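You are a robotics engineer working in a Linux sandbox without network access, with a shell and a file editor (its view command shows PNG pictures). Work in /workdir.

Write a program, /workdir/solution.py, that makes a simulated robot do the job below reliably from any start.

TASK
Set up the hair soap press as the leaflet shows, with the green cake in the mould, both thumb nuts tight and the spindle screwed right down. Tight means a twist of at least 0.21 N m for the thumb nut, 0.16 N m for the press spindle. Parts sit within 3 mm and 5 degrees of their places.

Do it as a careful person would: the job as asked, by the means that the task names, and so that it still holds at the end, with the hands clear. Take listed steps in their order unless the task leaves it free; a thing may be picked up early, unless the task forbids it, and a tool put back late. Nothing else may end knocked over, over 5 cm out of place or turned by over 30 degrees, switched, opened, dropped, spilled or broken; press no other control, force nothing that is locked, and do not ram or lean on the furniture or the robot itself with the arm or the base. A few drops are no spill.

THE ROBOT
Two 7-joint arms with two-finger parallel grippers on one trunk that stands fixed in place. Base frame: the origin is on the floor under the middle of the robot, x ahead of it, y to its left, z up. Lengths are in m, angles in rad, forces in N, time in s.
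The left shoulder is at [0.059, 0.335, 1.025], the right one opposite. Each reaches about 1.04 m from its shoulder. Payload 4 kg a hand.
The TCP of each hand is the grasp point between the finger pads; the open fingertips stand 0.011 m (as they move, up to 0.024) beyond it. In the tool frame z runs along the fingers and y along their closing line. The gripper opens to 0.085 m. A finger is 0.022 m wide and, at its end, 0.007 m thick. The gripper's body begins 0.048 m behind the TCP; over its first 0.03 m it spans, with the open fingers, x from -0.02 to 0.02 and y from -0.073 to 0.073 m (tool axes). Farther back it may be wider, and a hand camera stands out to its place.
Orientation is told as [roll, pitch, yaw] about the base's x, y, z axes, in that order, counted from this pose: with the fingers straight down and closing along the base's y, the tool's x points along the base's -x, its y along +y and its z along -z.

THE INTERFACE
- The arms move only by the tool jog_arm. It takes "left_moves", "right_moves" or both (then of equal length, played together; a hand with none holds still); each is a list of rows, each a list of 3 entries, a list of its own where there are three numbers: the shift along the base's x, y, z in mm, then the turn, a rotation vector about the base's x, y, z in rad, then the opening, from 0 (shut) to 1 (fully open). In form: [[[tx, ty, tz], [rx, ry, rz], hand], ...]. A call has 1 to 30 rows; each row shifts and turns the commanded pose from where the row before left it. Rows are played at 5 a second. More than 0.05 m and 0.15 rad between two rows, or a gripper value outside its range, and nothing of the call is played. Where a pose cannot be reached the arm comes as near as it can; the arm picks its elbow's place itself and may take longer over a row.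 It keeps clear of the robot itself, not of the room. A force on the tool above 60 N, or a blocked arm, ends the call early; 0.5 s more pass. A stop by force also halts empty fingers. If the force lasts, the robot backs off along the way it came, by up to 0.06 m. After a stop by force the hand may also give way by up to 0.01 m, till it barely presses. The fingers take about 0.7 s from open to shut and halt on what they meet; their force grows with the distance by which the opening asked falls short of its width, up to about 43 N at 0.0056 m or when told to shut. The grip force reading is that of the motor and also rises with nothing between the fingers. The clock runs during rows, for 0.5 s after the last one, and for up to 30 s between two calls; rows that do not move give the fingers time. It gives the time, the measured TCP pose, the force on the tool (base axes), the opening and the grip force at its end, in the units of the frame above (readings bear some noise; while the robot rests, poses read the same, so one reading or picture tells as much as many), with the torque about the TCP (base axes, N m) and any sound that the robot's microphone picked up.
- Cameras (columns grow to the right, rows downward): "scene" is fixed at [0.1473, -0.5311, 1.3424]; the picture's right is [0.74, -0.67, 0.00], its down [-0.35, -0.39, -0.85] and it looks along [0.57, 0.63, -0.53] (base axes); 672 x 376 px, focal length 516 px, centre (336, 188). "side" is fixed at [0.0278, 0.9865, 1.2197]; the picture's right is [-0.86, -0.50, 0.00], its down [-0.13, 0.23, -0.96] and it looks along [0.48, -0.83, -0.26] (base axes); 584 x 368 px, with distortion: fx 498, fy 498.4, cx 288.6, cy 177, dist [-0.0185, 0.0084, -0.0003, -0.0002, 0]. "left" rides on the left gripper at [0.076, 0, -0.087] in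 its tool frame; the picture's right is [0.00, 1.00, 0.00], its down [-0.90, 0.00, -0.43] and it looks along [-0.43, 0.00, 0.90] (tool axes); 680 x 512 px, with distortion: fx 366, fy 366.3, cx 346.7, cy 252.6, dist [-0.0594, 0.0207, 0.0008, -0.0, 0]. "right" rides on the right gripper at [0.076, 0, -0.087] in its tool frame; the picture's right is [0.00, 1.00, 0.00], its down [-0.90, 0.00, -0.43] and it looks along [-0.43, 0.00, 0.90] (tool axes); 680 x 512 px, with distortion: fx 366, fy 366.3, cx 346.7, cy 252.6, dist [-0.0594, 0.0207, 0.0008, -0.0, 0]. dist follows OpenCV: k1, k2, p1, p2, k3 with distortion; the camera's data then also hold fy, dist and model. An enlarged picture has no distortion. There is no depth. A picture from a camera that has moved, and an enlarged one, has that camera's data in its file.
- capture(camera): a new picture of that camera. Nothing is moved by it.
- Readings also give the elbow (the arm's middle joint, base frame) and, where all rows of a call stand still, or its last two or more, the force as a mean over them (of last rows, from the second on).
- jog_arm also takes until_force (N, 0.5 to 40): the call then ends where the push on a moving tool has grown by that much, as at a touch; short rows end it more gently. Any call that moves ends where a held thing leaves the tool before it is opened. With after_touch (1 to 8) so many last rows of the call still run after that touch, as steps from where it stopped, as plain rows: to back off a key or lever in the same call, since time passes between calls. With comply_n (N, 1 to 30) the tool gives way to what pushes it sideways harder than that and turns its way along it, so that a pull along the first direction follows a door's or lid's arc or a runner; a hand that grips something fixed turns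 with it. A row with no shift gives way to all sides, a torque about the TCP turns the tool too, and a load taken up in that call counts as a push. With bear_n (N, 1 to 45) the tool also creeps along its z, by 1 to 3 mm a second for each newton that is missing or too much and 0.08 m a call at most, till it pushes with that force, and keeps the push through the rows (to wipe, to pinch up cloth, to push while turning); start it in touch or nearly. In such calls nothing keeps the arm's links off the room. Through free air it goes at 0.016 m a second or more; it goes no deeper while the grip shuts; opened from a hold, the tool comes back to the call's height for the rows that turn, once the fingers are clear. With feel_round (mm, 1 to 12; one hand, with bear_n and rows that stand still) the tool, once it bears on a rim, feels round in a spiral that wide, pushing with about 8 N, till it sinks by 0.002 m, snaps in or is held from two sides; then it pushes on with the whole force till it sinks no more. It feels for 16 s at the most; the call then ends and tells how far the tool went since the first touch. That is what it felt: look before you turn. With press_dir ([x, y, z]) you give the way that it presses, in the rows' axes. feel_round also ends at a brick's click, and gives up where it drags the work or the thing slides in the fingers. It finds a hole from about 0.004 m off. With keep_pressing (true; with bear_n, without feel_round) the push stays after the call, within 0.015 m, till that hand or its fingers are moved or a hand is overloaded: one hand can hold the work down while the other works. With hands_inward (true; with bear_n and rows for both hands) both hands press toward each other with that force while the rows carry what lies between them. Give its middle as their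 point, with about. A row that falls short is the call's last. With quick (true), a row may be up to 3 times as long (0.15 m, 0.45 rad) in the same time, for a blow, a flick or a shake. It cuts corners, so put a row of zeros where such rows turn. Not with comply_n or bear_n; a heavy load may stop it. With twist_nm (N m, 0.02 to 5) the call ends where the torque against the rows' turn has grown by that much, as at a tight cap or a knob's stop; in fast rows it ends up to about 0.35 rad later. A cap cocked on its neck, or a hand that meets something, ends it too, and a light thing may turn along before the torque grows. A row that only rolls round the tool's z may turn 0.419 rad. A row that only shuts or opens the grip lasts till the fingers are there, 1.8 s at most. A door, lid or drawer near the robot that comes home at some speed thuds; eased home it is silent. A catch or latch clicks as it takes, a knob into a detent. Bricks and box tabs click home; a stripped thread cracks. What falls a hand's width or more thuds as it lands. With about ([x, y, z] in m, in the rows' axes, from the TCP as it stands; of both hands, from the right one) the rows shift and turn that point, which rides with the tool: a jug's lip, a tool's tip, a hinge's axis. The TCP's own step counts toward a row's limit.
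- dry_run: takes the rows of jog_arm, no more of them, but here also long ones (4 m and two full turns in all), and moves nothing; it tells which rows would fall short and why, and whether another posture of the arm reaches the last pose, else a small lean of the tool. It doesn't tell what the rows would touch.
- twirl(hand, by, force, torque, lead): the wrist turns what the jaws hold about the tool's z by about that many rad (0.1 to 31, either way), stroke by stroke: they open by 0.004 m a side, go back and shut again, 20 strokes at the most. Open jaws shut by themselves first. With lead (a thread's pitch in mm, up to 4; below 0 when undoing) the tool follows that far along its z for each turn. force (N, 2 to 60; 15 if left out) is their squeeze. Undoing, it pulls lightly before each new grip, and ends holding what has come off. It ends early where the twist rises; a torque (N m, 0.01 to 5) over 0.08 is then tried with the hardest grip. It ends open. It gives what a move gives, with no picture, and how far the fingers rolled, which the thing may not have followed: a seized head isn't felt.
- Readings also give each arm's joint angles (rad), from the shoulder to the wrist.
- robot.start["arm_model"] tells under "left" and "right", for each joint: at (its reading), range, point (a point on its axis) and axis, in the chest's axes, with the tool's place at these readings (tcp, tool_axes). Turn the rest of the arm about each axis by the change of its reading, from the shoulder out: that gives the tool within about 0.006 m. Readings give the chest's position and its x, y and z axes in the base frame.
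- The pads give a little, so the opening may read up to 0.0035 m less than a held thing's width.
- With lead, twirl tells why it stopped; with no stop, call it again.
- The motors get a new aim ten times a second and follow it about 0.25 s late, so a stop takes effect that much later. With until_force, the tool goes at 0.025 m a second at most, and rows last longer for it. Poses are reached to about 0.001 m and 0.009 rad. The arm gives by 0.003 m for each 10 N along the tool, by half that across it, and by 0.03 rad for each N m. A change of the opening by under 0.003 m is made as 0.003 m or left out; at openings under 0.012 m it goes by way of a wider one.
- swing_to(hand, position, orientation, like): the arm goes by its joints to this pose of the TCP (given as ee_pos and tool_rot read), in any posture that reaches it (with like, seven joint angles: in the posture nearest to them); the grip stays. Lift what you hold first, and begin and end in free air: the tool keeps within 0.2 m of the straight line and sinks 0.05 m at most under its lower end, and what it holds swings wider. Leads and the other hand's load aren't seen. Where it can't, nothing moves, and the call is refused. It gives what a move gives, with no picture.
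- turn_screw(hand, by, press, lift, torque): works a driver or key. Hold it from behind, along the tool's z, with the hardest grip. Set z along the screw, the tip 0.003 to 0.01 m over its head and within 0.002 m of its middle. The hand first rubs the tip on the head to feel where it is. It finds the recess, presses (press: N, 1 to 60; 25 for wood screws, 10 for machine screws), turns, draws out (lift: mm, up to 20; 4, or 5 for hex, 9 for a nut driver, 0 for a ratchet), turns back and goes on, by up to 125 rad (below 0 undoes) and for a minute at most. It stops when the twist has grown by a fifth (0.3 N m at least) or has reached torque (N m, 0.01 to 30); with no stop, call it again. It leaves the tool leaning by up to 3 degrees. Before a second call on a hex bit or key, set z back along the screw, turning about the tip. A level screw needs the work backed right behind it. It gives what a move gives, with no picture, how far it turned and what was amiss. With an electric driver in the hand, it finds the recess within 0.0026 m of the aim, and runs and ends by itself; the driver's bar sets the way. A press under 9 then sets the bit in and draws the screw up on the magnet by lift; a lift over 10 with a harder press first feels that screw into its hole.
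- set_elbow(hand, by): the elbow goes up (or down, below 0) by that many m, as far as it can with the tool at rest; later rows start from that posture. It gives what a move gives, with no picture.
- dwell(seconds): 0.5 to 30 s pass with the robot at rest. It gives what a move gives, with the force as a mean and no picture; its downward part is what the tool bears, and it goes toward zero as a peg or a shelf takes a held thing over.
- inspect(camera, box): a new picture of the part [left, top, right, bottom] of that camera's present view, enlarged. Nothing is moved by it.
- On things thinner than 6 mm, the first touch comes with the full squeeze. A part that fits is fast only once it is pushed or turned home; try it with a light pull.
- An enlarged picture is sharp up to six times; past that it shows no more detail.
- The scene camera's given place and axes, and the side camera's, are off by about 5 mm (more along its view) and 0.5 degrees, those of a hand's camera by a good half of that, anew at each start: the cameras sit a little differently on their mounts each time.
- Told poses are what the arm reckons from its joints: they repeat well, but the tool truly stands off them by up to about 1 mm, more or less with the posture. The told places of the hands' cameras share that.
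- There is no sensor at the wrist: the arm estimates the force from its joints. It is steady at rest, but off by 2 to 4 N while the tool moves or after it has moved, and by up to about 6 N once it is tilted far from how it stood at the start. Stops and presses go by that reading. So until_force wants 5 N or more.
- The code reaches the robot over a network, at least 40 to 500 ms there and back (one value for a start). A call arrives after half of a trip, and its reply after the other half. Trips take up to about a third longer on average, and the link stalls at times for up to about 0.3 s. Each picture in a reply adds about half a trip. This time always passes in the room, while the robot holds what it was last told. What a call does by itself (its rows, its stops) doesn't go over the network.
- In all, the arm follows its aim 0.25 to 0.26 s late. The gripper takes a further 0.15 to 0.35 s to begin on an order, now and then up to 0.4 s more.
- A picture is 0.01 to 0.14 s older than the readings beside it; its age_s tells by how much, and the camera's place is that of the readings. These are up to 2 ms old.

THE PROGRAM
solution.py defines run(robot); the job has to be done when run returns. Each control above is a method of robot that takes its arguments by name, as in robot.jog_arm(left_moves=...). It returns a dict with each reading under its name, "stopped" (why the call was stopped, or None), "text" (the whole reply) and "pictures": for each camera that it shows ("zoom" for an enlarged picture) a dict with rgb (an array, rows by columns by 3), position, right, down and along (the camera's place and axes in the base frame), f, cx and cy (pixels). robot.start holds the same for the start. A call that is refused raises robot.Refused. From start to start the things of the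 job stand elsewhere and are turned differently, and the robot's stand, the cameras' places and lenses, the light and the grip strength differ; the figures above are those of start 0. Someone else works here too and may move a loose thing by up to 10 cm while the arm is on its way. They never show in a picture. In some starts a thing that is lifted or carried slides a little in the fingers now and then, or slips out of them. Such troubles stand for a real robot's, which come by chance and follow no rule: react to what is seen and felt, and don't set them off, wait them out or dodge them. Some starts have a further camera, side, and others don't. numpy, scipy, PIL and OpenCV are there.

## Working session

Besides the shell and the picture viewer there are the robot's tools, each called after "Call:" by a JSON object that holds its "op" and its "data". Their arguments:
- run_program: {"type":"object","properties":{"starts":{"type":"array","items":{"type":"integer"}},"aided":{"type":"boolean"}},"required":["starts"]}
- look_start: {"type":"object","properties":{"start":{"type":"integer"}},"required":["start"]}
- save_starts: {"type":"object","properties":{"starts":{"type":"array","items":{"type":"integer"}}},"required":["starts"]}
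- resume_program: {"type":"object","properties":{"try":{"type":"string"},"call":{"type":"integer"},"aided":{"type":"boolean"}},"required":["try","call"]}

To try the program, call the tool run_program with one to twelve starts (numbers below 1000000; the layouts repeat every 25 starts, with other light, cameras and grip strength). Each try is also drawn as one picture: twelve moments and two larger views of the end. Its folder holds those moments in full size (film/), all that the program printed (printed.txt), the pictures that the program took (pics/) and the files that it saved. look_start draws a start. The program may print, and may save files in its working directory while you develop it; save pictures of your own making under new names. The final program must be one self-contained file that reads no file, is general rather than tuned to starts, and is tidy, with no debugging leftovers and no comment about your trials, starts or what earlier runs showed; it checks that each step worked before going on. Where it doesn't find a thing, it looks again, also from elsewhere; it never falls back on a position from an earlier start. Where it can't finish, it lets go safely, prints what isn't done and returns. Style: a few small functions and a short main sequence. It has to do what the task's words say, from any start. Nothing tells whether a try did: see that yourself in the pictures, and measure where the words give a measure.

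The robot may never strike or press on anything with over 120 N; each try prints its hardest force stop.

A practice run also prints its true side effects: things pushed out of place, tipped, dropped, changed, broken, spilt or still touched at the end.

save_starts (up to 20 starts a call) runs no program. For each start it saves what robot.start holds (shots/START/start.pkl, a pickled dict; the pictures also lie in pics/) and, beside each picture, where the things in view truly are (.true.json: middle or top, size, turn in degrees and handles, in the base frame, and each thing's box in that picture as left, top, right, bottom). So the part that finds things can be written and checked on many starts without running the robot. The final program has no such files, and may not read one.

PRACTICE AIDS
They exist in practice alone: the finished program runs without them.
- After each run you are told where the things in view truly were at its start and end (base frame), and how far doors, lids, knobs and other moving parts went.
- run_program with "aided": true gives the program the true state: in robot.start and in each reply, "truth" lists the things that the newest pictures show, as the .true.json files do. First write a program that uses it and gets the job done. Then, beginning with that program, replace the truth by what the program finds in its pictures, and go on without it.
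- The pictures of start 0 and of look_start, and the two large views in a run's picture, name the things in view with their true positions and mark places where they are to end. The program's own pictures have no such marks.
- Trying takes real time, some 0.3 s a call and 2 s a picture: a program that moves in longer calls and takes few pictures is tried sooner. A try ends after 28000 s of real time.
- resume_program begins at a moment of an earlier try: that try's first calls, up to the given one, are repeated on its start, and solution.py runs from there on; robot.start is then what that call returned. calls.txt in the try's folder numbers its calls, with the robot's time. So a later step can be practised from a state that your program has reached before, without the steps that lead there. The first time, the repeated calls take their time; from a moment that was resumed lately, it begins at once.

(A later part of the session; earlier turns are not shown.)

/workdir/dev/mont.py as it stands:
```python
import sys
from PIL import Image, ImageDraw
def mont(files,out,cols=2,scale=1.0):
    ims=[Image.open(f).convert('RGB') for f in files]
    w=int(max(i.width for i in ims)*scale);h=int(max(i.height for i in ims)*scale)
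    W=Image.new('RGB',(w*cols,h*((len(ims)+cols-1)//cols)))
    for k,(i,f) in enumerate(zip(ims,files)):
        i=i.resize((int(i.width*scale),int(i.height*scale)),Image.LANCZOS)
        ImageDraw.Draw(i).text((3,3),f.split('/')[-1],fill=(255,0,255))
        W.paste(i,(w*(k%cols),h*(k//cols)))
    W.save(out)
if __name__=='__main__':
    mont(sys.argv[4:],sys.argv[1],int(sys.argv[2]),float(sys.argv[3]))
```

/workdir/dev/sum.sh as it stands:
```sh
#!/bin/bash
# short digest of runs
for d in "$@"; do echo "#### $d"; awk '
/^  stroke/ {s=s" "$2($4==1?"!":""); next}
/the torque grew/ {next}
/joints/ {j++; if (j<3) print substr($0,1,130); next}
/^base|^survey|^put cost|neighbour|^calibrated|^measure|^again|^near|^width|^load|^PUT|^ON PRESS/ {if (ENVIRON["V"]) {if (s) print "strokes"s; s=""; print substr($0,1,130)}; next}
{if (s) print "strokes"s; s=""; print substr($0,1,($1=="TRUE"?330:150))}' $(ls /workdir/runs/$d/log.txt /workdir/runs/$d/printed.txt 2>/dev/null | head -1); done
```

```bash
cd /workdir; cat dev/x14.py; cat dev/quiet.py; cat src/c_vision.py
```

```text
def tighten(bench, step):
    part = bench.press[-1]
    try: plan_strokes(bench, part, seat(bench, step, step.ends).pose)
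    except Trouble as t: print("Trouble:", t)
    if len(bench.press) == 8:
        print("EXTRA"); bench.survey(); bench.survey()


import builtins
_log = open("log.txt", "w", buffering=1)
def print(*a):
    builtins.print(*a, file=_log)
    if str(a[0]).startswith("Stopped"): builtins.print(*a)


# ---------------------------------------------------------------- seeing

# How firmly a fit holds to its first guess in x, y, z and in the turns about them.
FREE = np.array([0.02, 0.02, 0.02, 1e-4, 1e-4, 1e-5])
STEADY = np.array([0.02, 0.02, 0.02, 1e3, 1e3, 1e-5])
SLIDING = np.array([0.02, 0.02, 1e5, 1e3, 1e3, 1e-5])


def fingertip(opening):
    """How far the fingertips stand beyond the TCP."""
    return np.sqrt(0.0571 ** 2 - (opening / 2 - 0.0055) ** 2) - 0.0325


class View:
    """An enlarged picture from a hand camera, with the camera's pose."""

    def __init__(self, picture, camera):
        self.camera, self.f, self.centre = camera, picture["f"], np.array([picture["cx"], picture["cy"]]) - 0.5
        self.rgb = cv2.GaussianBlur(picture["rgb"].astype(np.float32), (0, 0), 1.0)
        self.free = np.pad(np.ones(np.subtract(self.rgb.shape[:2], 6), np.uint8), 3)
        self.usual, self.fields, self.screens = np.median(self.rgb[..., 1]), {}, []

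    def project(self, points):
        local = self.camera.inv @ points
        depth = np.maximum(local[..., 2], 0.005)
        return self.centre + self.f * local[..., :2] / depth[..., None], depth

    def block_out(self, *corners):
        """Marks what a convex body hides."""
        pixels = np.clip(self.project(np.vstack(corners))[0], -2e4, 2e4).astype(np.int32)
        cv2.fillConvexPoly(self.free, cv2.convexHull(pixels), 0)
        self.fields = {}

    def block_out_hand(self, tool, opening):
        inner, tip = opening / 2 - 0.4 * MM, fingertip(opening) + 0.5 * MM
        for s in (1, -1):
            self.block_out(tool @ grid((-0.0115, 0.0115), (s * inner, s * (inner + 0.009)), (tip - 0.04, tip)))
            self.block_out(tool @ grid((-0.014, 0.014), (s * inner, s * (inner + 0.016)), [tip - 0.038]),
                           tool @ grid((-0.02, 0.02), (s * 0.01, s * 0.075), [-0.062]))
        self.block_out(tool @ grid((-0.02, 0.02), (-0.07, 0.07), (-0.08, -0.055)))

    @staticmethod
    def sample(image, pixels):
        flat = pixels.reshape(-1, pixels.shape[-2], 2).astype(np.float32)
        return cv2.remap(image, flat, None, cv2.INTER_LINEAR).reshape(pixels.shape[:-1] + image.shape[2:])

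    def field(self, blur):
        """The direction of the picture's edges as a double angle, weak where there are none."""
        blur = round(np.clip(blur, 0.8, 14) ** 0.5 * 3) ** 2 / 9
        if blur not in self.fields:
            gx, gy = (cv2.Sobel(self.rgb, -1, *d) / 8 for d in ((1, 0), (0, 1)))
            tensor = np.stack([(gx * gx - gy * gy).sum(2), (2 * gx * gy).sum(2), (gx * gx + gy * gy).sum(2)], -1)
            tensor = cv2.GaussianBlur(tensor / np.sqrt(tensor[..., 2:] + 4), (0, 0), blur)
            self.fields[blur] = tensor[..., :2] / (tensor[..., 2:] + 4 / blur ** 0.5) * self.free[..., None]
        return self.fields[blur]

    def outline(self, shape, pose):
        """The shape's visible edge points, their pixels and depths, and the edges' normals in the picture."""
        points, tangents = shape.outline(pose.inv @ self.camera.p)
        for screen in self.screens:
            shown = ~screen.hides(pose @ points, self.camera.p) | (screen.shape is shape)
            if shown.any():
                points, tangents = points[shown], tangents[shown]
        pixels, depth = self.project(pose @ points)
        along = self.project(pose @ (points + 1e-4 * tangents))[0] - pixels
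        return pose @ points, pixels, depth, along[:, ::-1] * (-1, 1) / (norm(along, axis=1, keepdims=True) + 1e-12)

    def agreement(self, shape, pose, shifts, slack):
        """For each shift of the pose: the summed agreement with the picture's edges, and the points seen."""
        points, _, depth, normal = self.outline(shape, pose)
        pixels = self.project(points + shifts[:, None])[0]
        double = np.c_[normal[:, 0] ** 2 - normal[:, 1] ** 2, 2 * normal[:, 0] * normal[:, 1]].astype(np.float32)
        found = self.sample(self.field(slack * self.f / depth.mean()), pixels)
        return np.einsum("spk,pk->s", found, double), self.sample(self.free, pixels).sum(1)

    def colouring(self, shape, pose, shifts):
        """For each shift of the pose: how many of the shape's spots have its colour, and how many are seen."""
        pixels = self.project(pose @ shape.spots + shifts[:, None])[0]
        free, colours = self.sample(self.free, pixels), self.sample(self.rgb, pixels).transpose(2, 0, 1)
        return (free * shape.tint(*colours, self.usual)).sum(1), free.sum(1)

    def misses(self, shape, pose, reach):
        """The outline's points, the normals of the planes of sight through the edges near them, and their misses."""
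        points, pixels, depth, normal = self.outline(shape, pose)
        span = np.clip(reach * self.f / depth.mean(), 2.5, 40)
        steps = np.arange(-span - 1, span + 1.1, 0.5)
        across = pixels[:, None] + steps[:, None] * normal[:, None]
        profile = sum(self.sample(self.rgb, across + a * normal[:, None, ::-1] * (-1, 1)) for a in (-2, 0, 2)) / 3
        slope = norm(profile[:, 2:] - profile[:, :-2], axis=2) * self.sample(self.free, across)[:, 1:-1]
        before, at, after, steps = slope[:, :-2], slope[:, 1:-1], slope[:, 2:], steps[2:-2]
        merit = ((at > before) & (at >= after) & (at > 2.5)) * np.sqrt(at) * np.exp(-(steps / span) ** 2)
        best = np.arange(len(points)), merit.argmax(1)
        offset = steps[best[1]] + 0.25 * (before - after)[best] / np.minimum((before - 2 * at + after)[best], -1e-6)
        planes = np.c_[normal, -((normal * (pixels - self.centre)).sum(1) + offset) / self.f] @ self.camera.R.T
        good = (merit[best] > 0) & (self.sample(self.free, pixels) > 0)
        return points[good], planes[good], ((points - self.camera.p) * planes).sum(1)[good]


def share(tallies, least):
    """The hits for each point seen, from the views' tallies of both; less where no view sees the least number."""
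    hits, seen = np.swapaxes(tallies, 0, 1)
    return hits.sum(0) / np.maximum(seen.sum(0), 1) * np.minimum(seen.max(0) / least, 1)


def agreement(views, shape, pose, shifts=np.zeros((1, 3)), slack=0.0, least=0.4):
    """From 0 to 1: how well the shape's edges lie on those in the pictures, for each shift of the pose."""
    return share([view.agreement(shape, pose, shifts, slack) for view in views], least * len(shape.points))


def robust_step(jacobian, misses, scale, stiffness, moved=0.0):
    """The step that cancels most misses, against a spring that pulls back to where the fit began."""
    step = np.zeros(len(stiffness))
    for _ in range(4):
        weighted = jacobian.T / (1 + ((misses + jacobian @ step) / scale) ** 2)
        step = -np.linalg.solve(weighted @ jacobian + np.diag(stiffness), weighted @ misses + stiffness * moved)
    return step


def refine(views, shape, pose, reach=3 * MM, stiffness=FREE):
    """Draws the shape's edges onto those in the pictures."""
    moved = np.zeros(6)
    for reach in np.geomspace(reach, 0.4 * MM, 9):
        points, planes, misses = map(np.concatenate, zip(*(view.misses(shape, pose, reach) for view in views)))
        middle = pose @ shape.middle
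        step = robust_step(np.c_[planes, np.cross(points - middle, planes)], misses, 0.3 * reach, stiffness, moved)
        pose, moved = shape.posed(middle + step[:3], turn(*step[3:]) @ pose.R), moved + step
    return pose


def tinted(views, shape, pose, shifts=np.zeros((1, 3))):
    """From 0 to 1: how much of what the views show of the shape has its colour, for each shift of the pose."""
    return share([view.colouring(shape, pose, shifts) for view in views], 0.5 * len(shape.spots))


def likeness(views, shape, pose, shifts=np.zeros((1, 3)), slack=0.0):
    """The agreement of the edges, lessened where the colour is wrong, and none below the table's top."""
    above = (pose @ shape.points)[:, 2].min() + shifts[:, 2] > TABLE_TOP - 0.008
    colour = 1.0 if shape.tint is anyhow else 0.4 + 0.6 * tinted(views, shape, pose, shifts)
    return above * colour * agreement(views, shape, pose, shifts, slack)


def settle(views, shape, pose, reach=3 * MM):
    """The refined fit (score, pose); a thing is taken to stand level unless it fits clearly better askew."""
    fits = []
    if shape is not BASE:
        pose, reach = refine(views, shape, pose, reach), MM
        fits.append((0.92 * likeness(views, shape, pose)[0], pose))
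    if abs(pose.axis[2]) > np.cos(12 * DEG):
        R = turn(z=pose.yaw) @ turn(x=np.pi * (pose.axis[2] < 0))
        pose = refine(views, shape, shape.posed(pose @ shape.middle, R), reach, STEADY)
        fits.append((likeness(views, shape, pose)[0], pose))
    return best(fits)


def best(fits):
    return max(fits, key=lambda fit: fit[0])


def lattice(spread, step):
    return grid(*(np.arange(-round(s / step), round(s / step) + 1) * step for s in spread))


def locate(views, shape, middle, turns, spread, step, tries=6):
    """The best fit (score, pose) of the shape with its middle within `spread` (x, y, z) of a point."""
    shifts, guesses = lattice(spread, step), []
    for R in turns:
        scores = likeness(views, shape, shape.posed(middle, R), shifts, 0.45 * step)
        guesses.append((scores.max(), shape.posed(middle + shifts[scores.argmax()], R)))
    guesses.sort(key=lambda guess: -guess[0])
    return best(settle(views, shape, pose, step) for _, pose in guesses[:tries])


def spins(shape, R):
    """The turn R, and those about the shape's own axis that look different."""
    return [R @ spin for spin in yaws(6 if shape is SPINDLE else 1, 60 * DEG)]


def search(views, shape, middle, spread, turns):
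    """The best fit (score, pose) of the shape near a point, in about one of these turns."""
    if shape is not SPINDLE:
        return locate(views, shape, middle, turns, spread, min(4 * MM, shape.radius / 7))
    pose = locate(views, PLAIN_SPINDLE, middle, turns, spread, 4 * MM)[1]
    return locate(views, shape, pose @ shape.middle, spins(shape, pose.R), (0.004,) * 3, 2 * MM)


def slide(view, thing):
    """The best fit (score, pose) of a thing whose height and tilt are known, and its place within a few mm."""
    shifts = lattice((0.004, 0.004, 0), 0.5 * MM)
    scores = agreement([view], thing.shape, thing.pose, shifts, 0.3 * MM)
    pose = refine([view], thing.shape, thing.pose + shifts[scores.argmax()], MM, SLIDING)
    return agreement([view], thing.shape, pose, least=0.08)[0], pose


def likely_places(views, shape, places, turns=()):
    """The places (on the bench) over which the shape shows best: its outline in these turns, or else its mark."""
    def merit(some):
        first, shifts = some[0], some - some[0]
        if turns:
            return np.max([likeness(views, shape, shape.resting(first, R), shifts, 2 * MM) for R in turns], 0)
        mark, centre = Shape("mark", [circle(shape.mark[0] / MM, 0)]), first + UP * (shape.mark[1] + 0.003)
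        return (agreement(views, mark, Pose(centre), shifts, 2 * MM)
                + tinted(views, shape, Pose(centre - shape.middle), shifts))

    merits, found = np.concatenate([merit(some) for some in np.array_split(places, len(places) // 3000 + 1)]), []
    for _ in range(3):
        found.append(places[merits.argmax()])
        merits[norm(places - found[-1], axis=1) < 0.022] = -1
    return found
```

```bash
cd /workdir; V=1 dev/sum.sh 054_start43 | sed -n '/checkpoint 6/,/EXTRA/p' | grep -v "survey parts\|survey shampoo\|survey hair\|survey press spindle\|^put cost" | head -90
```

```text
=== checkpoint 6 calls 146 time 348.2 real 415 cpu 60
measure thumb nut 0.83 [ 627 -110  760] tilt 0.0 err [-0.6  0.1 -1.4] tilt 0
plan thumb nut cost 0.24 left grip 1 lean 12 tilt 0 -> 0 [ -6.62 -10.01   4.57] [ -4.1  -11.28  -0.2 ] [0.71 0.1  0.86]
measure thumb nut 0.84 [ 628 -109  761] tilt 0.0 err [ 0.4  0.6 -0.1] tilt 0
plan thumb nut cost 0.24 left grip 1 lean 12 tilt 0 -> 0 [-7.62 -9.27 -1.43] [ -4.1  -11.28  -0.2 ] [0.71 0.1  0.86]
base press base 0.45 [713  31 807] tilt 0.0 err [ 0.2  0.9 -0.7] tilt 0 rel [ 1.  -0.9 -0.8] yaw 0.01
again 1.00 thumb nut 0.58 [ 629 -110  761] tilt 0.0 err [0.7 0.4 0. ] tilt 0 rel [-0.3  0.3 -0. ] yaw -0.34
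width 0.0277 tool error [ 0.5  -0.21  0.67] grip 20.6
   [stop 167] stopped in row 5 (left hand): the held thing left the tool; the commanded pose is now the measured one
Trouble: the left arm was stopped on its way.
base press base 0.39 [713  31 808] tilt 0.0 err [0.4 0.7 0.4] tilt 0 rel [-0.2 -0.2  1.1] yaw 0.02
ON PRESS thumb nut 0.23 [710 101 858] tilt 25.7 err [122.4 235.5  97.5] tilt 180 rel [73.   5.1 97.5] yaw -4.03
Trouble: the thumb nut is not on the press.
survey press base 0.21 [713  30 806] tilt 0.0 err [-0.3  0.3 -1.6] tilt 0
survey thumb nut 0.82 [ 588 -133  760] tilt 180.0 err [ 0.1  0.5 -1.2] tilt 180
survey thumb nut 0.97 [ 561 -128  759] tilt 0.0 err [ 0.2  0.3 -1.8] tilt 0
measure thumb nut 0.76 [ 588 -133  760] tilt 180.0 err [-0.3  0.8 -0.6] tilt 180
  neighbour thumb nut 0.87 [ 561 -128  760] tilt 0.0 err [-0.5  0.4 -0.8] tilt 0
plan thumb nut cost 3.79 left grip 8 lean 120 tilt 180 -> 90 [  -8.04  -59.46 -145.56] [  0.   -30.    10.84] [0.56 0.24 0.77]
measure thumb nut 0.79 [ 589 -134  760] tilt 180.0 err [ 0.7  0.5 -0.7] tilt 180
  neighbour thumb nut 0.97 [ 561 -128  761] tilt 0.0 err [0.  0.1 0.2] tilt 0
plan thumb nut cost 3.73 left grip 8 lean 120 tilt 180 -> 90 [  -4.89  -59.8  -142.51] [  0.   -30.    10.84] [0.56 0.24 0.77]
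base press base 0.48 [714  30 808] tilt 0.0 err [1.1 0.5 0. ] tilt 0 rel [ 0.2 -1.4  1.7] yaw -0.58
   [206 joints left] [1.33 0.78 0.34 1.71 1.49 0.64 0.81] elbow [0.1381, 0.042, 1.322]
   [207 joints left] [1.33 1.06 0.36 1.7  1.74 0.62 0.38] elbow [0.1519, -0.028, 1.227]
again 1.00 thumb nut 0.02 [ 583 -136  761] tilt 180.0 err [-4.5 -2.   0. ] tilt 180 rel [5.4 2.  0. ] yaw 0.09
Trouble: the thumb nut has been moved.
base press base 0.45 [713  30 807] tilt 0.0 err [ 0.2 -0.1 -0.9] tilt 0 rel [-0.5  0.9 -0.9] yaw 0.06
ON PRESS thumb nut 0.22 [710  99 862] tilt 27.6 err [121.8 233.3 100.7] tilt 180 rel [ 71.5   5.9 102.2] yaw -0.58
Trouble: the thumb nut is not on the press.
survey press base 0.25 [713  30 807] tilt 0.0 err [ 0.2  0.2 -1.3] tilt 0
survey thumb nut 0.74 [ 561 -128  763] tilt 180.0 err [-0.4 -0.4  1.6] tilt 0
survey thumb nut 0.85 [ 588 -134  758] tilt 180.0 err [-0.3  0.  -2.5] tilt 180
measure thumb nut 0.82 [ 587 -134  759] tilt 180.0 err [-0.8  0.4 -2.2] tilt 180
  neighbour thumb nut 0.93 [ 560 -128  759] tilt 0.0 err [-1.1  0.1 -2. ] tilt 0
plan thumb nut cost 3.82 right grip 8 lean 120 tilt 180 -> 90 [-19.7  -56.67 139.07] [  0.   -30.   -49.37] [0.56 0.24 0.77]
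base press base 0.45 [712  30 808] tilt 0.0 err [-0.6  0.1 -0.3] tilt 0 rel [-0.1  0.8  1. ] yaw -0.11
again 1.00 thumb nut 0.22 [ 583 -133  761] tilt 180.0 err [-4.5  1.2  0. ] tilt 180 rel [ 0.9 -3.7  0. ] yaw 0.14
Trouble: the thumb nut has been moved.
base press base 0.44 [712  30 807] tilt 0.0 err [-0.9  0.3 -0.7] tilt 0 rel [ 0.3  0.3 -0.5] yaw 0.09
ON PRESS thumb nut 0.19 [717  86 899] tilt 25.8 err [129.1 220.1 138.1] tilt 180 rel [ 56.   -8.1 139.3] yaw 3.67
Trouble: the thumb nut is not on the press.
survey press base 0.19 [713  31 806] tilt 0.0 err [ 0.1  1.  -2.1] tilt 0
survey thumb nut 0.81 [ 588 -134  759] tilt 180.0 err [ 0.2  0.4 -1.6] tilt 180
survey thumb nut 0.75 [ 561 -129  764] tilt 180.0 err [ 0.1 -0.8  2.6] tilt 0
measure thumb nut 0.81 [ 587 -134  760] tilt 180.0 err [-0.7  0.3 -0.8] tilt 180
  neighbour thumb nut 0.90 [ 560 -128  760] tilt 0.0 err [-0.9  0.1 -0.8] tilt 0
plan thumb nut cost 4.09 right grip 16 lean 120 tilt 180 -> 90 [-13.11 -58.55 -34.25] [  0.   -30.   130.63] [0.56 0.24 0.77]
base press base 0.47 [712  31 807] tilt 0.0 err [-0.7  0.8 -0.7] tilt 0 rel [-0.2  0.8  1.5] yaw 0.44
again 1.00 thumb nut 0.53 [ 588 -134  761] tilt 180.0 err [-0.1 -0.3  0. ] tilt 180 rel [ 0.  -0.9 -0. ] yaw -0.13
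width 0.0277 tool error [0.33 0.53 0.09] grip 20.7
DOWN False [ 0.8   0.41 -0.59] [-0.2 -1.5  3.4]
base press base 0.40 [712  30 807] tilt 0.0 err [-1.   0.4 -1. ] tilt 0 rel [-0.4  0.3 -0.3] yaw -0.12
ON PRESS thumb nut 0.19 [710 100 854] tilt 0.0 err [ 139.2 -142.3   86.2] tilt 90 rel [69.3  1.6 94. ] yaw 0.36
Trouble: the thumb nut is not on the press.
survey press base 0.24 [714  31 807] tilt 0.0 err [ 0.7  0.6 -1.4] tilt 0
survey thumb nut 0.78 [ 561 -128  762] tilt 180.0 err [0.2 0.1 1.4] tilt 0
survey thumb nut 0.51 [572 243 761] tilt 0.0 err [ 0.8  0.6 -6.7] tilt 90
measure thumb nut 0.68 [571 242 768] tilt 89.1 err [ 0.1  0.2 -0.3] tilt 90
plan thumb nut cost 1.53 left grip 7 lean 60 tilt 89 -> 0 [-0.22 29.1  10.34] [-45.96 -38.57 -40.49] [0.57 0.24 0.75]
base press base 0.43 [714  31 809] tilt 0.0 err [0.5 0.6 0.9] tilt 0 rel [-0.   0.2  2.3] yaw 0.33
again 1.00 thumb nut 0.44 [573 243 768] tilt 89.1 err [ 1.6  0.7 -0.3] tilt 90 rel [0.  0.9 1.5] yaw -0.04
width 0.0277 tool error [0.29 0.61 0.26] grip 21.1
DOWN True [1.02 1.   0.79] [0.1 2.1 4.3]
base press base 0.39 [713  31 809] tilt 0.0 err [0.2 1.  0.6] tilt 0 rel [ 0.4  0.4 -0.4] yaw 0.00
ON PRESS thumb nut 0.33 [702  94 880] tilt 15.4 err [ 131.1 -147.2  118.7] tilt 0 rel [ 62.7   8.9 118.2] yaw -1.56
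Trouble: the thumb nut is not on the press.
survey press base 0.21 [713  30 805] tilt 0.0 err [ 0.1  0.3 -3.2] tilt 0
survey thumb nut 0.80 [ 560 -129  763] tilt 180.0 err [-0.6 -0.6  1.9] tilt 0
survey thumb nut 0.82 [572 242 763] tilt 180.0 err [0.9 0.7 1.7] tilt 0
measure thumb nut 0.88 [571 242 760] tilt 0.0 err [ 0.4  1.1 -1. ] tilt 0
plan thumb nut cost 0.48 left grip 2 lean 24 tilt 0 -> 0 [ -4.08 -23.65   0.52] [ -8.31 -22.52  -0.52] [0.71 0.1  0.86]
base press base 0.49 [714  30 807] tilt 0.0 err [ 0.9  0.3 -0.9] tilt 0 rel [-0.  -0.8  2.3] yaw 0.06
again 1.00 thumb nut 0.90 [571 242 761] tilt 0.0 err [ 0.4  0.7 -0. ] tilt 0 rel [ 0.5 -0.1 -0. ] yaw 0.00
width 0.0277 tool error [ 0.09 -0.08 -0.37] grip 21.0
load load 0.71 shift [ 0.03  0.06 -0.14] tilt [-0.14 -0.01 -0.06] width 0.0277  TRUE [-0.81 -0.54 -0.14] tilt 0 vs 0.2
near press base 0.88 [713  30 807] tilt 0.0 err [-0.   0.  -0.9] tilt 0 rel [-0.3  0.9  0. ] yaw 0.13
PUT False [0.07 0.53 0.7 ] [-0.2  1.3  4.4]
base press base 0.47 [714  31 807] tilt 0.0 err [ 0.8  0.6 -1. ] tilt 0 rel [ 0.6 -0.8 -0.1] yaw 0.11
ON PRESS thumb nut 0.71 [713 101 867] tilt 0.0 err [0.1 0.5 0.1] tilt 0 rel [ 70.    0.6 106.9] yaw 0.22
=== checkpoint 7t calls 375 time 1086.3 real 1578 cpu 500
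strokes left lean 0 [ 50.29 -89.71]
=== checkpoint 7 calls 375 time 1086.3 real 1579 cpu 501
measure thumb nut 0.90 [ 560 -127  760] tilt 0.0 err [-1.2  0.7 -1.3] tilt 0
plan thumb nut cost 0.24 right grip 1 lean 12 tilt 0 -> 0 [  4.5  -11.12  -0.49] [  4.12 -11.27  -4.24] [ 0.71 -0.04  0.86]
base press base 0.42 [712  31 807] tilt 0.0 err [-1.   0.9 -1.2] tilt 0 rel [ 0.4  1.8 -0.2] yaw 0.35
again 1.00 thumb nut 0.59 [ 560 -128  761] tilt 0.0 err [-0.7  0.1  0. ] tilt 0 rel [ 0.7  0.4 -0. ] yaw -0.14
width 0.0281 tool error [-0.96 -0.21 -0.23] grip 20.4
load load 0.58 shift [ 0.32 -0.06 -0.44] tilt [ 0.16 -0.09  0.03] width 0.0281  TRUE [0.14 0.71 0.14] tilt 0 vs 0.2
near press base 0.84 [712  31 807] tilt 0.0 err [-0.7  0.5 -1.2] tilt 0 rel [-0.4 -0.3  0. ] yaw -0.08
```

```bash
cd /workdir; for s in 40 41; do V=1 dev/sum.sh 054_start$s | grep -B5 -A9 "has been moved\|right arm was stopped" | grep -v "survey parts\|survey shampoo\|survey hair\|^put cost" | head -60; echo; done
```

```text
=== checkpoint 7 calls 239 time 559.4 real 787 cpu 134
measure thumb nut 0.79 [ 585 -232  761] tilt 0.0 err [ 0.   1.6 -0.5] tilt 0
plan thumb nut cost 0.24 right grip 1 lean 12 tilt 0 -> 0 [  2.47 -11.74   0.78] [  3.01 -11.62  -4.29] [ 0.73 -0.11  0.86]
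base press base 0.40 [727 -33 808] tilt 0.0 err [-0.3  2.5 -0.1] tilt 0 rel [ 3.5  0.5 -1.1] yaw 0.25
again 1.00 thumb nut 0.01 [ 581 -237  761] tilt 0.0 err [-77.1 -63.6  -0. ] tilt 0 rel [ 0.3 -5.9  0. ] yaw 0.00
Trouble: the thumb nut has been moved.
base press base 0.43 [726 -33 808] tilt 0.0 err [-0.6  2.3 -0.2] tilt 0 rel [-0.1  0.4 -0. ] yaw 0.04
ON PRESS thumb nut 0.23 [ 734 -104  854] tilt 0.0 err [76.3 68.9 92.9] tilt 0 rel [-71.9  -1.8  92.8] yaw -0.18
Trouble: the thumb nut is not on the press.
survey press base 0.21 [726 -34 810] tilt 0.0 err [-1.2  0.6  1.8] tilt 0
survey thumb nut 0.75 [ 657 -171  762] tilt 0.0 err [-0.7  1.8  1.1] tilt 0
survey press spindle 0.37 [ 722 -263  774] tilt 89.7 err [ 0.6  1.1 -1.4] tilt 90

strokes right lean 24 [ 96.12 -43.88]
=== checkpoint 7 calls 178 time 461.1 real 535 cpu 72
measure thumb nut 0.79 [ 531 -297  759] tilt 0.0 err [ 0.1 -0.7 -1.6] tilt 0
plan thumb nut cost 0.24 right grip 1 lean 12 tilt 0 -> 0 [  1.95 -11.84   4.69] [  3.75 -11.4    2.61] [ 0.71 -0.15  0.86]
again 1.00 thumb nut 0.03 [ 527 -301  761] tilt 0.0 err [-97.9 -18.   -0. ] tilt 0 rel [-4.3  4.   0. ] yaw 0.00
Trouble: the thumb nut has been moved.
base press base 0.46 [713 -82 808] tilt 0.0 err [0.5 0.6 0.3] tilt 0 rel [ 0.6  0.2 -0.7] yaw 0.10
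ON PRESS thumb nut 0.31 [ 706 -150  867] tilt 26.6 err [  -8.9 -136.7    0.2] tilt 0 rel [-70.    3.4 106.4] yaw -8.05
Trouble: the thumb nut is not on the press.
survey press base 0.22 [714 -82 807] tilt 0.0 err [ 1.1  0.7 -1.3] tilt 0
survey thumb nut 0.80 [ 626 -283  760] tilt 0.0 err [ 0.8  0.3 -0.5] tilt 0
survey press spindle 0.29 [ 772 -201  755] tilt 57.7 err [ 34.6  -7.7 -19.7] tilt 90
--
measure press spindle 0.36 [ 738 -193  776] tilt 88.5 err [ 1.  -0.3  0.8] tilt 90
  neighbour parts stand 0.81 [ 729 -264  765] tilt 0.0 err [ 0.5 -0.6 -0.7] tilt 0
plan press spindle cost 3.84 right grip 47 lean 75 tilt 88 -> 0 [ 23.39   0.91 -42.59] [ 23.78 -71.13  -2.63] [ 0.72 -0.08  0.84]
base press base 0.39 [714 -82 809] tilt 0.0 err [0.7 0.3 0.5] tilt 0 rel [0.4 0.5 2.1] yaw -0.13
again 0.94 press spindle 0.43 [ 738 -194  776] tilt 88.5 err [ 1.3 -0.9  0.8] tilt 90 rel [-0.1 -0.1  0.6] yaw 39.99
Trouble: the right arm was stopped on its way.
base press base 0.44 [714 -82 808] tilt 0.0 err [ 0.9 -0.1  0.1] tilt 0 rel [-0.4 -0.2 -0.4] yaw 0.05
ON PRESS press spindle 0.07 [697 -66 871] tilt 25.6 err [-42.4 124.8  97.4] tilt 90 rel [24.3 25.2 92.7] yaw -4.76
Trouble: the press spindle is not on the press.
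survey press base 0.19 [714 -83 808] tilt 0.0 err [ 0.5 -0.6 -0.4] tilt 0
survey press spindle 0.31 [ 740 -191  773] tilt 89.7 err [ 0.9  0.1 -1.4] tilt 90
measure press spindle 0.31 [ 739 -190  774] tilt 90.1 err [ 0.1  0.5 -0.1] tilt 90
```

```bash
cd /workdir; ls runs/054_start43/ | grep -E "^v0[5-9]|again" | tr '\n' ' '; python3 dev/mont.py /tmp/m.jpg 3 0.6 $(ls runs/054_start43/v0[5-8]*nut.jpg | head -12)
```

```text
k004_again.pkl k013_again.pkl k022_again.pkl k031_again.pkl k042_again.pkl k053_again.pkl k061_again.pkl k068_again.pkl k075_again.pkl k082_again.pkl k089_again.pkl k099_again.pkl k111_again.pkl v052_nut.jpg v055_nut.jpg v060_nut.jpg v063_nut.jpg v067_nut.jpg v070_nut.jpg v074_nut.jpg v077_nut.jpg v081_nut.jpg v084_nut.jpg v088_nut.jpg v091_nut.jpg v092_base.jpg v095_nut.jpg v098_nut.jpg 
```

View /tmp/m.jpg

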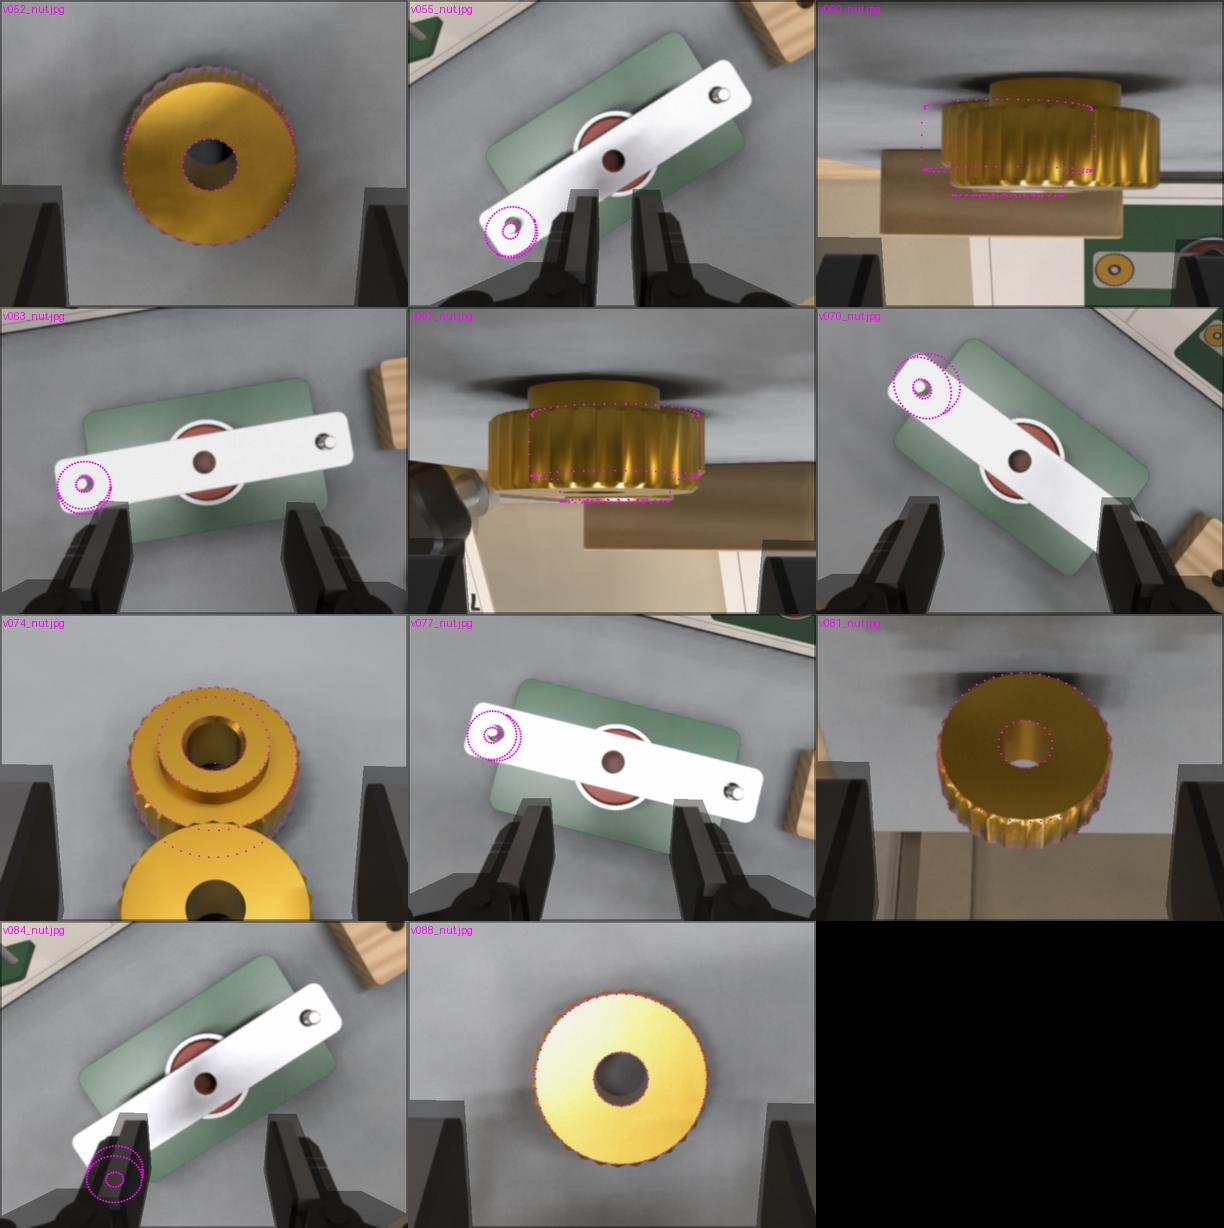

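```bash
cd /workdir; for s in 38 39 40 41 42 43 44 45 46 47 48 49; do echo "#### $s"; grep -E "(survey|measure|again|load|ON PRESS).*spindle|EXTRA" runs/054_start$s/log.txt | cut -c1-100 | awk '{print}' | sed 's/press spindle//' | head -12; done
```

```text
#### 38
survey  0.31 [699 -72 774] tilt 88.6 err [ 1.3 -1.4 -1. ] tilt 90
EXTRA
survey  0.30 [699 -72 774] tilt 89.6 err [ 1.  -1.1 -1.3] tilt 90
survey  0.32 [699 -72 774] tilt 89.7 err [ 1.3 -1.5 -1.2] tilt 90
measure  0.35 [700 -72 774] tilt 90.6 err [ 1.5 -1.  -1.1] tilt 90
again 0.94  0.54 [697 -70 774] tilt 90.6 err [-1.   0.6 -1.1] tilt 90 rel [-1.4 -2.2 -1
ON PRESS  0.52 [734 135 873] tilt 0.0 err [ 0.7 -1.4  0.9] tilt 0 rel [ 0.4  0.6 91.6] 
#### 39
survey  0.39 [ 672 -228  774] tilt 89.5 err [-0.2  0.7 -1.1] tilt 90
EXTRA
survey  0.33 [ 671 -228  776] tilt 89.9 err [-1.2  1.   1. ] tilt 90
survey  0.39 [ 672 -228  773] tilt 89.8 err [ 0.1  1.  -1.5] tilt 90
measure  0.34 [ 672 -228  775] tilt 89.8 err [-0.1  0.9  0.4] tilt 90
again 1.00  0.52 [ 672 -229  775] tilt 89.8 err [0.3 0.3 0.4] tilt 90 rel [ 0.5  0.7 -0
ON PRESS  0.72 [718 -77 872] tilt 0.0 err [-0.5  0.5 -0.3] tilt 0 rel [-0.7 -0.8 89.3] 
#### 40
survey  0.39 [ 720 -263  775] tilt 89.1 err [-0.6  1.1  0.3] tilt 90
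survey  0.40 [ 722 -263  773] tilt 88.8 err [ 0.8  1.1 -2.3] tilt 90
survey  0.37 [ 722 -263  774] tilt 89.7 err [ 0.6  1.1 -1.4] tilt 90
EXTRA
survey  0.41 [ 722 -263  773] tilt 89.6 err [ 1.   0.8 -1.6] tilt 90
survey  0.38 [ 721 -264  773] tilt 89.5 err [ 0.4  0.5 -2.2] tilt 90
measure  0.32 [ 721 -263  773] tilt 90.2 err [ 0.3  1.4 -2.1] tilt 90
again 0.94  0.49 [ 720 -262  774] tilt 90.2 err [-1.2  2.4 -1. ] tilt 90 rel [-0.4 -0.5
ON PRESS  0.65 [727 -32 871] tilt 0.0 err [-0.2  2.5 -0.8] tilt 0 rel [ 0.  -0.9 89.6] 
#### 41
survey  0.34 [ 737 -194  775] tilt 89.3 err [ 0.5 -0.5  0.3] tilt 90
survey  0.29 [ 772 -201  755] tilt 57.7 err [ 34.6  -7.7 -19.7] tilt 90
EXTRA
survey  0.30 [ 738 -193  775] tilt 87.7 err [ 0.9  0.1 -0.4] tilt 90
survey  0.29 [ 770 -200  760] tilt 56.2 err [ 32.5  -7.  -15.2] tilt 90
measure  0.36 [ 738 -193  776] tilt 88.5 err [ 1.  -0.3  0.8] tilt 90
again 0.94  0.43 [ 738 -194  776] tilt 88.5 err [ 1.3 -0.9  0.8] tilt 90 rel [-0.1 -0.1
ON PRESS  0.07 [697 -66 871] tilt 25.6 err [-42.4 124.8  97.4] tilt 90 rel [24.3 25.2 9
survey  0.31 [ 740 -191  773] tilt 89.7 err [ 0.9  0.1 -1.4] tilt 90
measure  0.31 [ 739 -190  774] tilt 90.1 err [ 0.1  0.5 -0.1] tilt 90
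again 0.88  0.41 [ 739 -190  775] tilt 90.1 err [-0.1  0.7  0.7] tilt 90 rel [ 0.   0. 
ON PRESS  0.69 [714 -82 873] tilt 0.0 err [0.2 0.3 0.5] tilt 0 rel [ 0.2 -0.1 90.5] yaw
#### 42
survey  0.32 [ 690 -130  775] tilt 89.6 err [ 0.7 -0.6 -0.1] tilt 90
survey  0.33 [ 689 -130  775] tilt 89.4 err [ 0.4 -0.6 -0.4] tilt 90
EXTRA
survey  0.33 [ 690 -129  774] tilt 89.2 err [ 0.8 -0.5 -0.9] tilt 90
survey  0.32 [ 689 -130  775] tilt 89.2 err [ 0.5 -1.3  0.3] tilt 90
measure  0.29 [ 690 -129  773] tilt 90.0 err [ 0.9 -0.3 -1.7] tilt 90
measure  0.28 [ 689 -130  775] tilt 88.6 err [-0.1 -1.2 -0.3] tilt 90
again 0.94  0.41 [ 684 -129  775] tilt 88.6 err [-5.4 -0.3 -0.2] tilt 90 rel [ 0.1 -0.4
ON PRESS  0.54 [732  17 872] tilt 0.0 err [-0.4 -0.4  0.4] tilt 0 rel [ 0.2 -0.5 89.9] 
#### 43
survey  0.36 [ 737 -246  756] tilt 65.3 err [ 2.  -1.2 -4.1] tilt 65
survey  0.42 [ 734 -245  759] tilt 64.8 err [-0.6 -0.2 -0.6] tilt 65
survey  0.35 [ 735 -246  758] tilt 65.7 err [ 0.3 -1.  -2.1] tilt 65
survey  0.42 [ 734 -246  760] tilt 64.9 err [-1.  -0.6  0.4] tilt 65
survey  0.35 [ 736 -246  756] tilt 65.9 err [ 1.4 -1.4 -3.8] tilt 65
survey  0.41 [ 734 -246  758] tilt 63.4 err [-1.5 -0.8 -1.6] tilt 65
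EXTRA
survey  0.36 [ 735 -247  758] tilt 65.5 err [ 0.2 -1.6 -2. ] tilt 65
survey  0.43 [ 735 -245  760] tilt 65.8 err [-0.  -0.2 -0.3] tilt 65
measure  0.40 [ 735 -244  759] tilt 65.4 err [-0.3  1.  -0.9] tilt 65
again 0.94  0.56 [ 734 -246  759] tilt 65.4 err [-1.3 -1.1 -0.7] tilt 65 rel [1.1 1.3 1
ON PRESS  0.51 [712  32 872] tilt 0.0 err [-1.   1.3 -0.3] tilt 0 rel [ 2.  -0.1 90.8] 
#### 44
survey  0.33 [ 721 -324  776] tilt 89.7 err [0.8 1.1 1.5] tilt 90
survey  0.33 [ 721 -324  775] tilt 90.1 err [1.  1.  0.4] tilt 90
EXTRA
survey  0.34 [ 721 -324  775] tilt 89.9 err [1.3 0.7 0.3] tilt 90
survey  0.32 [ 723 -325  774] tilt 88.6 err [ 2.6  0.5 -1.4] tilt 90
measure  0.36 [ 722 -325  775] tilt 89.8 err [1.7 0.2 0.4] tilt 90
again 1.00  0.41 [ 723 -325  775] tilt 89.8 err [2.5 0.1 0.4] tilt 90 rel [ 0.2  0.3 -0
ON PRESS  0.53 [727 -91 873] tilt 0.0 err [0.4 0.7 0.8] tilt 0 rel [-1.2  0.2 91.3] yaw
#### 45
survey  0.30 [ 770 -154  766] tilt 88.7 err [-0.3 -0.2  1.2] tilt 90
survey  0.32 [ 769 -154  767] tilt 89.0 err [-0.5 -0.3  1.7] tilt 90
EXTRA
survey  0.31 [ 770 -154  766] tilt 89.2 err [ 0.  -0.3  0.6] tilt 90
survey  0.32 [ 769 -154  767] tilt 89.7 err [-1.  -0.4  2.5] tilt 90
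measure  0.32 [ 771 -154  766] tilt 89.0 err [0.6 0.1 0.9] tilt 90
measure  0.35 [ 770 -155  767] tilt 89.5 err [ 0.2 -0.9  2. ] tilt 90
again 0.38  0.49 [ 770 -154  767] tilt 89.5 err [-0.4 -0.3  2. ] tilt 90 rel [ 0.1  0.5
ON PRESS  0.08 [709 107 895] tilt 7.5 err [-61.8 261.9 129.1] tilt 90 rel [  8.6   1.3 
survey  0.38 [ 771 -155  767] tilt 90.9 err [-0.2 -0.1  0.8] tilt 90
measure  0.44 [ 772 -155  766] tilt 89.7 err [ 0.9  0.4 -0.2] tilt 90
measure  0.38 [ 772 -157  764] tilt 90.0 err [ 1.3 -1.6 -1.6] tilt 90
#### 46
survey  0.25 [ 673 -193  760] tilt 65.5 err [ 0.6 -0.3  0.1] tilt 65
EXTRA
survey  0.25 [ 673 -193  759] tilt 65.1 err [ 0.9  0.2 -1.3] tilt 65
survey  0.26 [ 673 -193  760] tilt 66.2 err [ 1.   0.1 -0.5] tilt 65
measure  0.42 [ 673 -193  759] tilt 65.3 err [ 0.9  0.1 -0.7] tilt 65
again 0.81  0.56 [ 672 -193  759] tilt 65.3 err [ 0.1 -0.4 -0.7] tilt 65 rel [-0.9  0.1
ON PRESS  0.60 [713  80 873] tilt 0.0 err [ 0.3 -0.2  0.9] tilt 0 rel [-0.3  0.7 91.5] 
#### 47
survey  0.38 [830 -77 775] tilt 91.0 err [0.  0.4 0.1] tilt 90
survey  0.35 [830 -77 774] tilt 95.9 err [ 0.1  0.1 -0.7] tilt 90
survey  0.44 [830 -77 776] tilt 90.5 err [-0.1 -0.3  0.5] tilt 90
survey  0.32 [830 -77 774] tilt 96.0 err [ 0.3  0.5 -0.8] tilt 90
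survey  0.43 [830 -78 776] tilt 91.4 err [ 0.2 -0.6  0.8] tilt 90
survey  0.35 [833 -60 771] tilt 90.7 err [ 2.6 16.8 -4.1] tilt 90
survey  0.43 [831 -78 775] tilt 91.3 err [ 0.7 -0.6  0.4] tilt 90
survey  0.34 [829 -77 775] tilt 96.0 err [-0.8 -0.1  0.3] tilt 90
survey  0.44 [830 -77 775] tilt 90.1 err [ 0.1 -0.4  0.1] tilt 90
survey  0.37 [830 -77 774] tilt 96.0 err [-0.  -0.  -0.9] tilt 90
survey  0.44 [831 -78 775] tilt 90.8 err [ 0.7 -0.9 -0.1] tilt 90
#### 48
survey  0.29 [ 754 -208  759] tilt 64.8 err [ 0.5 -1.8 -0.8] tilt 65
EXTRA
survey  0.29 [ 754 -208  760] tilt 65.4 err [ 0.8 -1.7  0.1] tilt 65
survey  0.28 [ 753 -207  759] tilt 63.8 err [ 0.1 -0.6 -0.6] tilt 65
measure  0.44 [ 754 -206  759] tilt 65.3 err [ 0.6 -0.3 -1.5] tilt 65
again 0.88  0.47 [ 754 -207  759] tilt 65.3 err [ 0.6 -0.7 -0.7] tilt 65 rel [0.4 0.3 0
ON PRESS  0.59 [718  83 872] tilt 0.0 err [-0.1  0.2  0. ] tilt 0 rel [-0.8 -0.4 91. ] 
#### 49
survey  0.22 [ 689 -237  762] tilt 66.1 err [ 13.5 -18.5  -4.3] tilt 90
EXTRA
survey  0.22 [ 675 -218  767] tilt 89.7 err [0.1 1.  1.2] tilt 90
survey  0.23 [ 674 -218  769] tilt 89.5 err [-0.6  1.   2.6] tilt 90
measure  0.36 [ 675 -219  768] tilt 87.7 err [-0.1  0.3  2.5] tilt 90
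again 0.50  0.34 [ 678 -225  768] tilt 87.7 err [ 2.8 -6.3  2.5] tilt 90 rel [4.2 3.2 6
ON PRESS  0.63 [713  32 872] tilt 0.0 err [-0.1  0.8  0.2] tilt 0 rel [ 0.6  0.9 92.1] 
```

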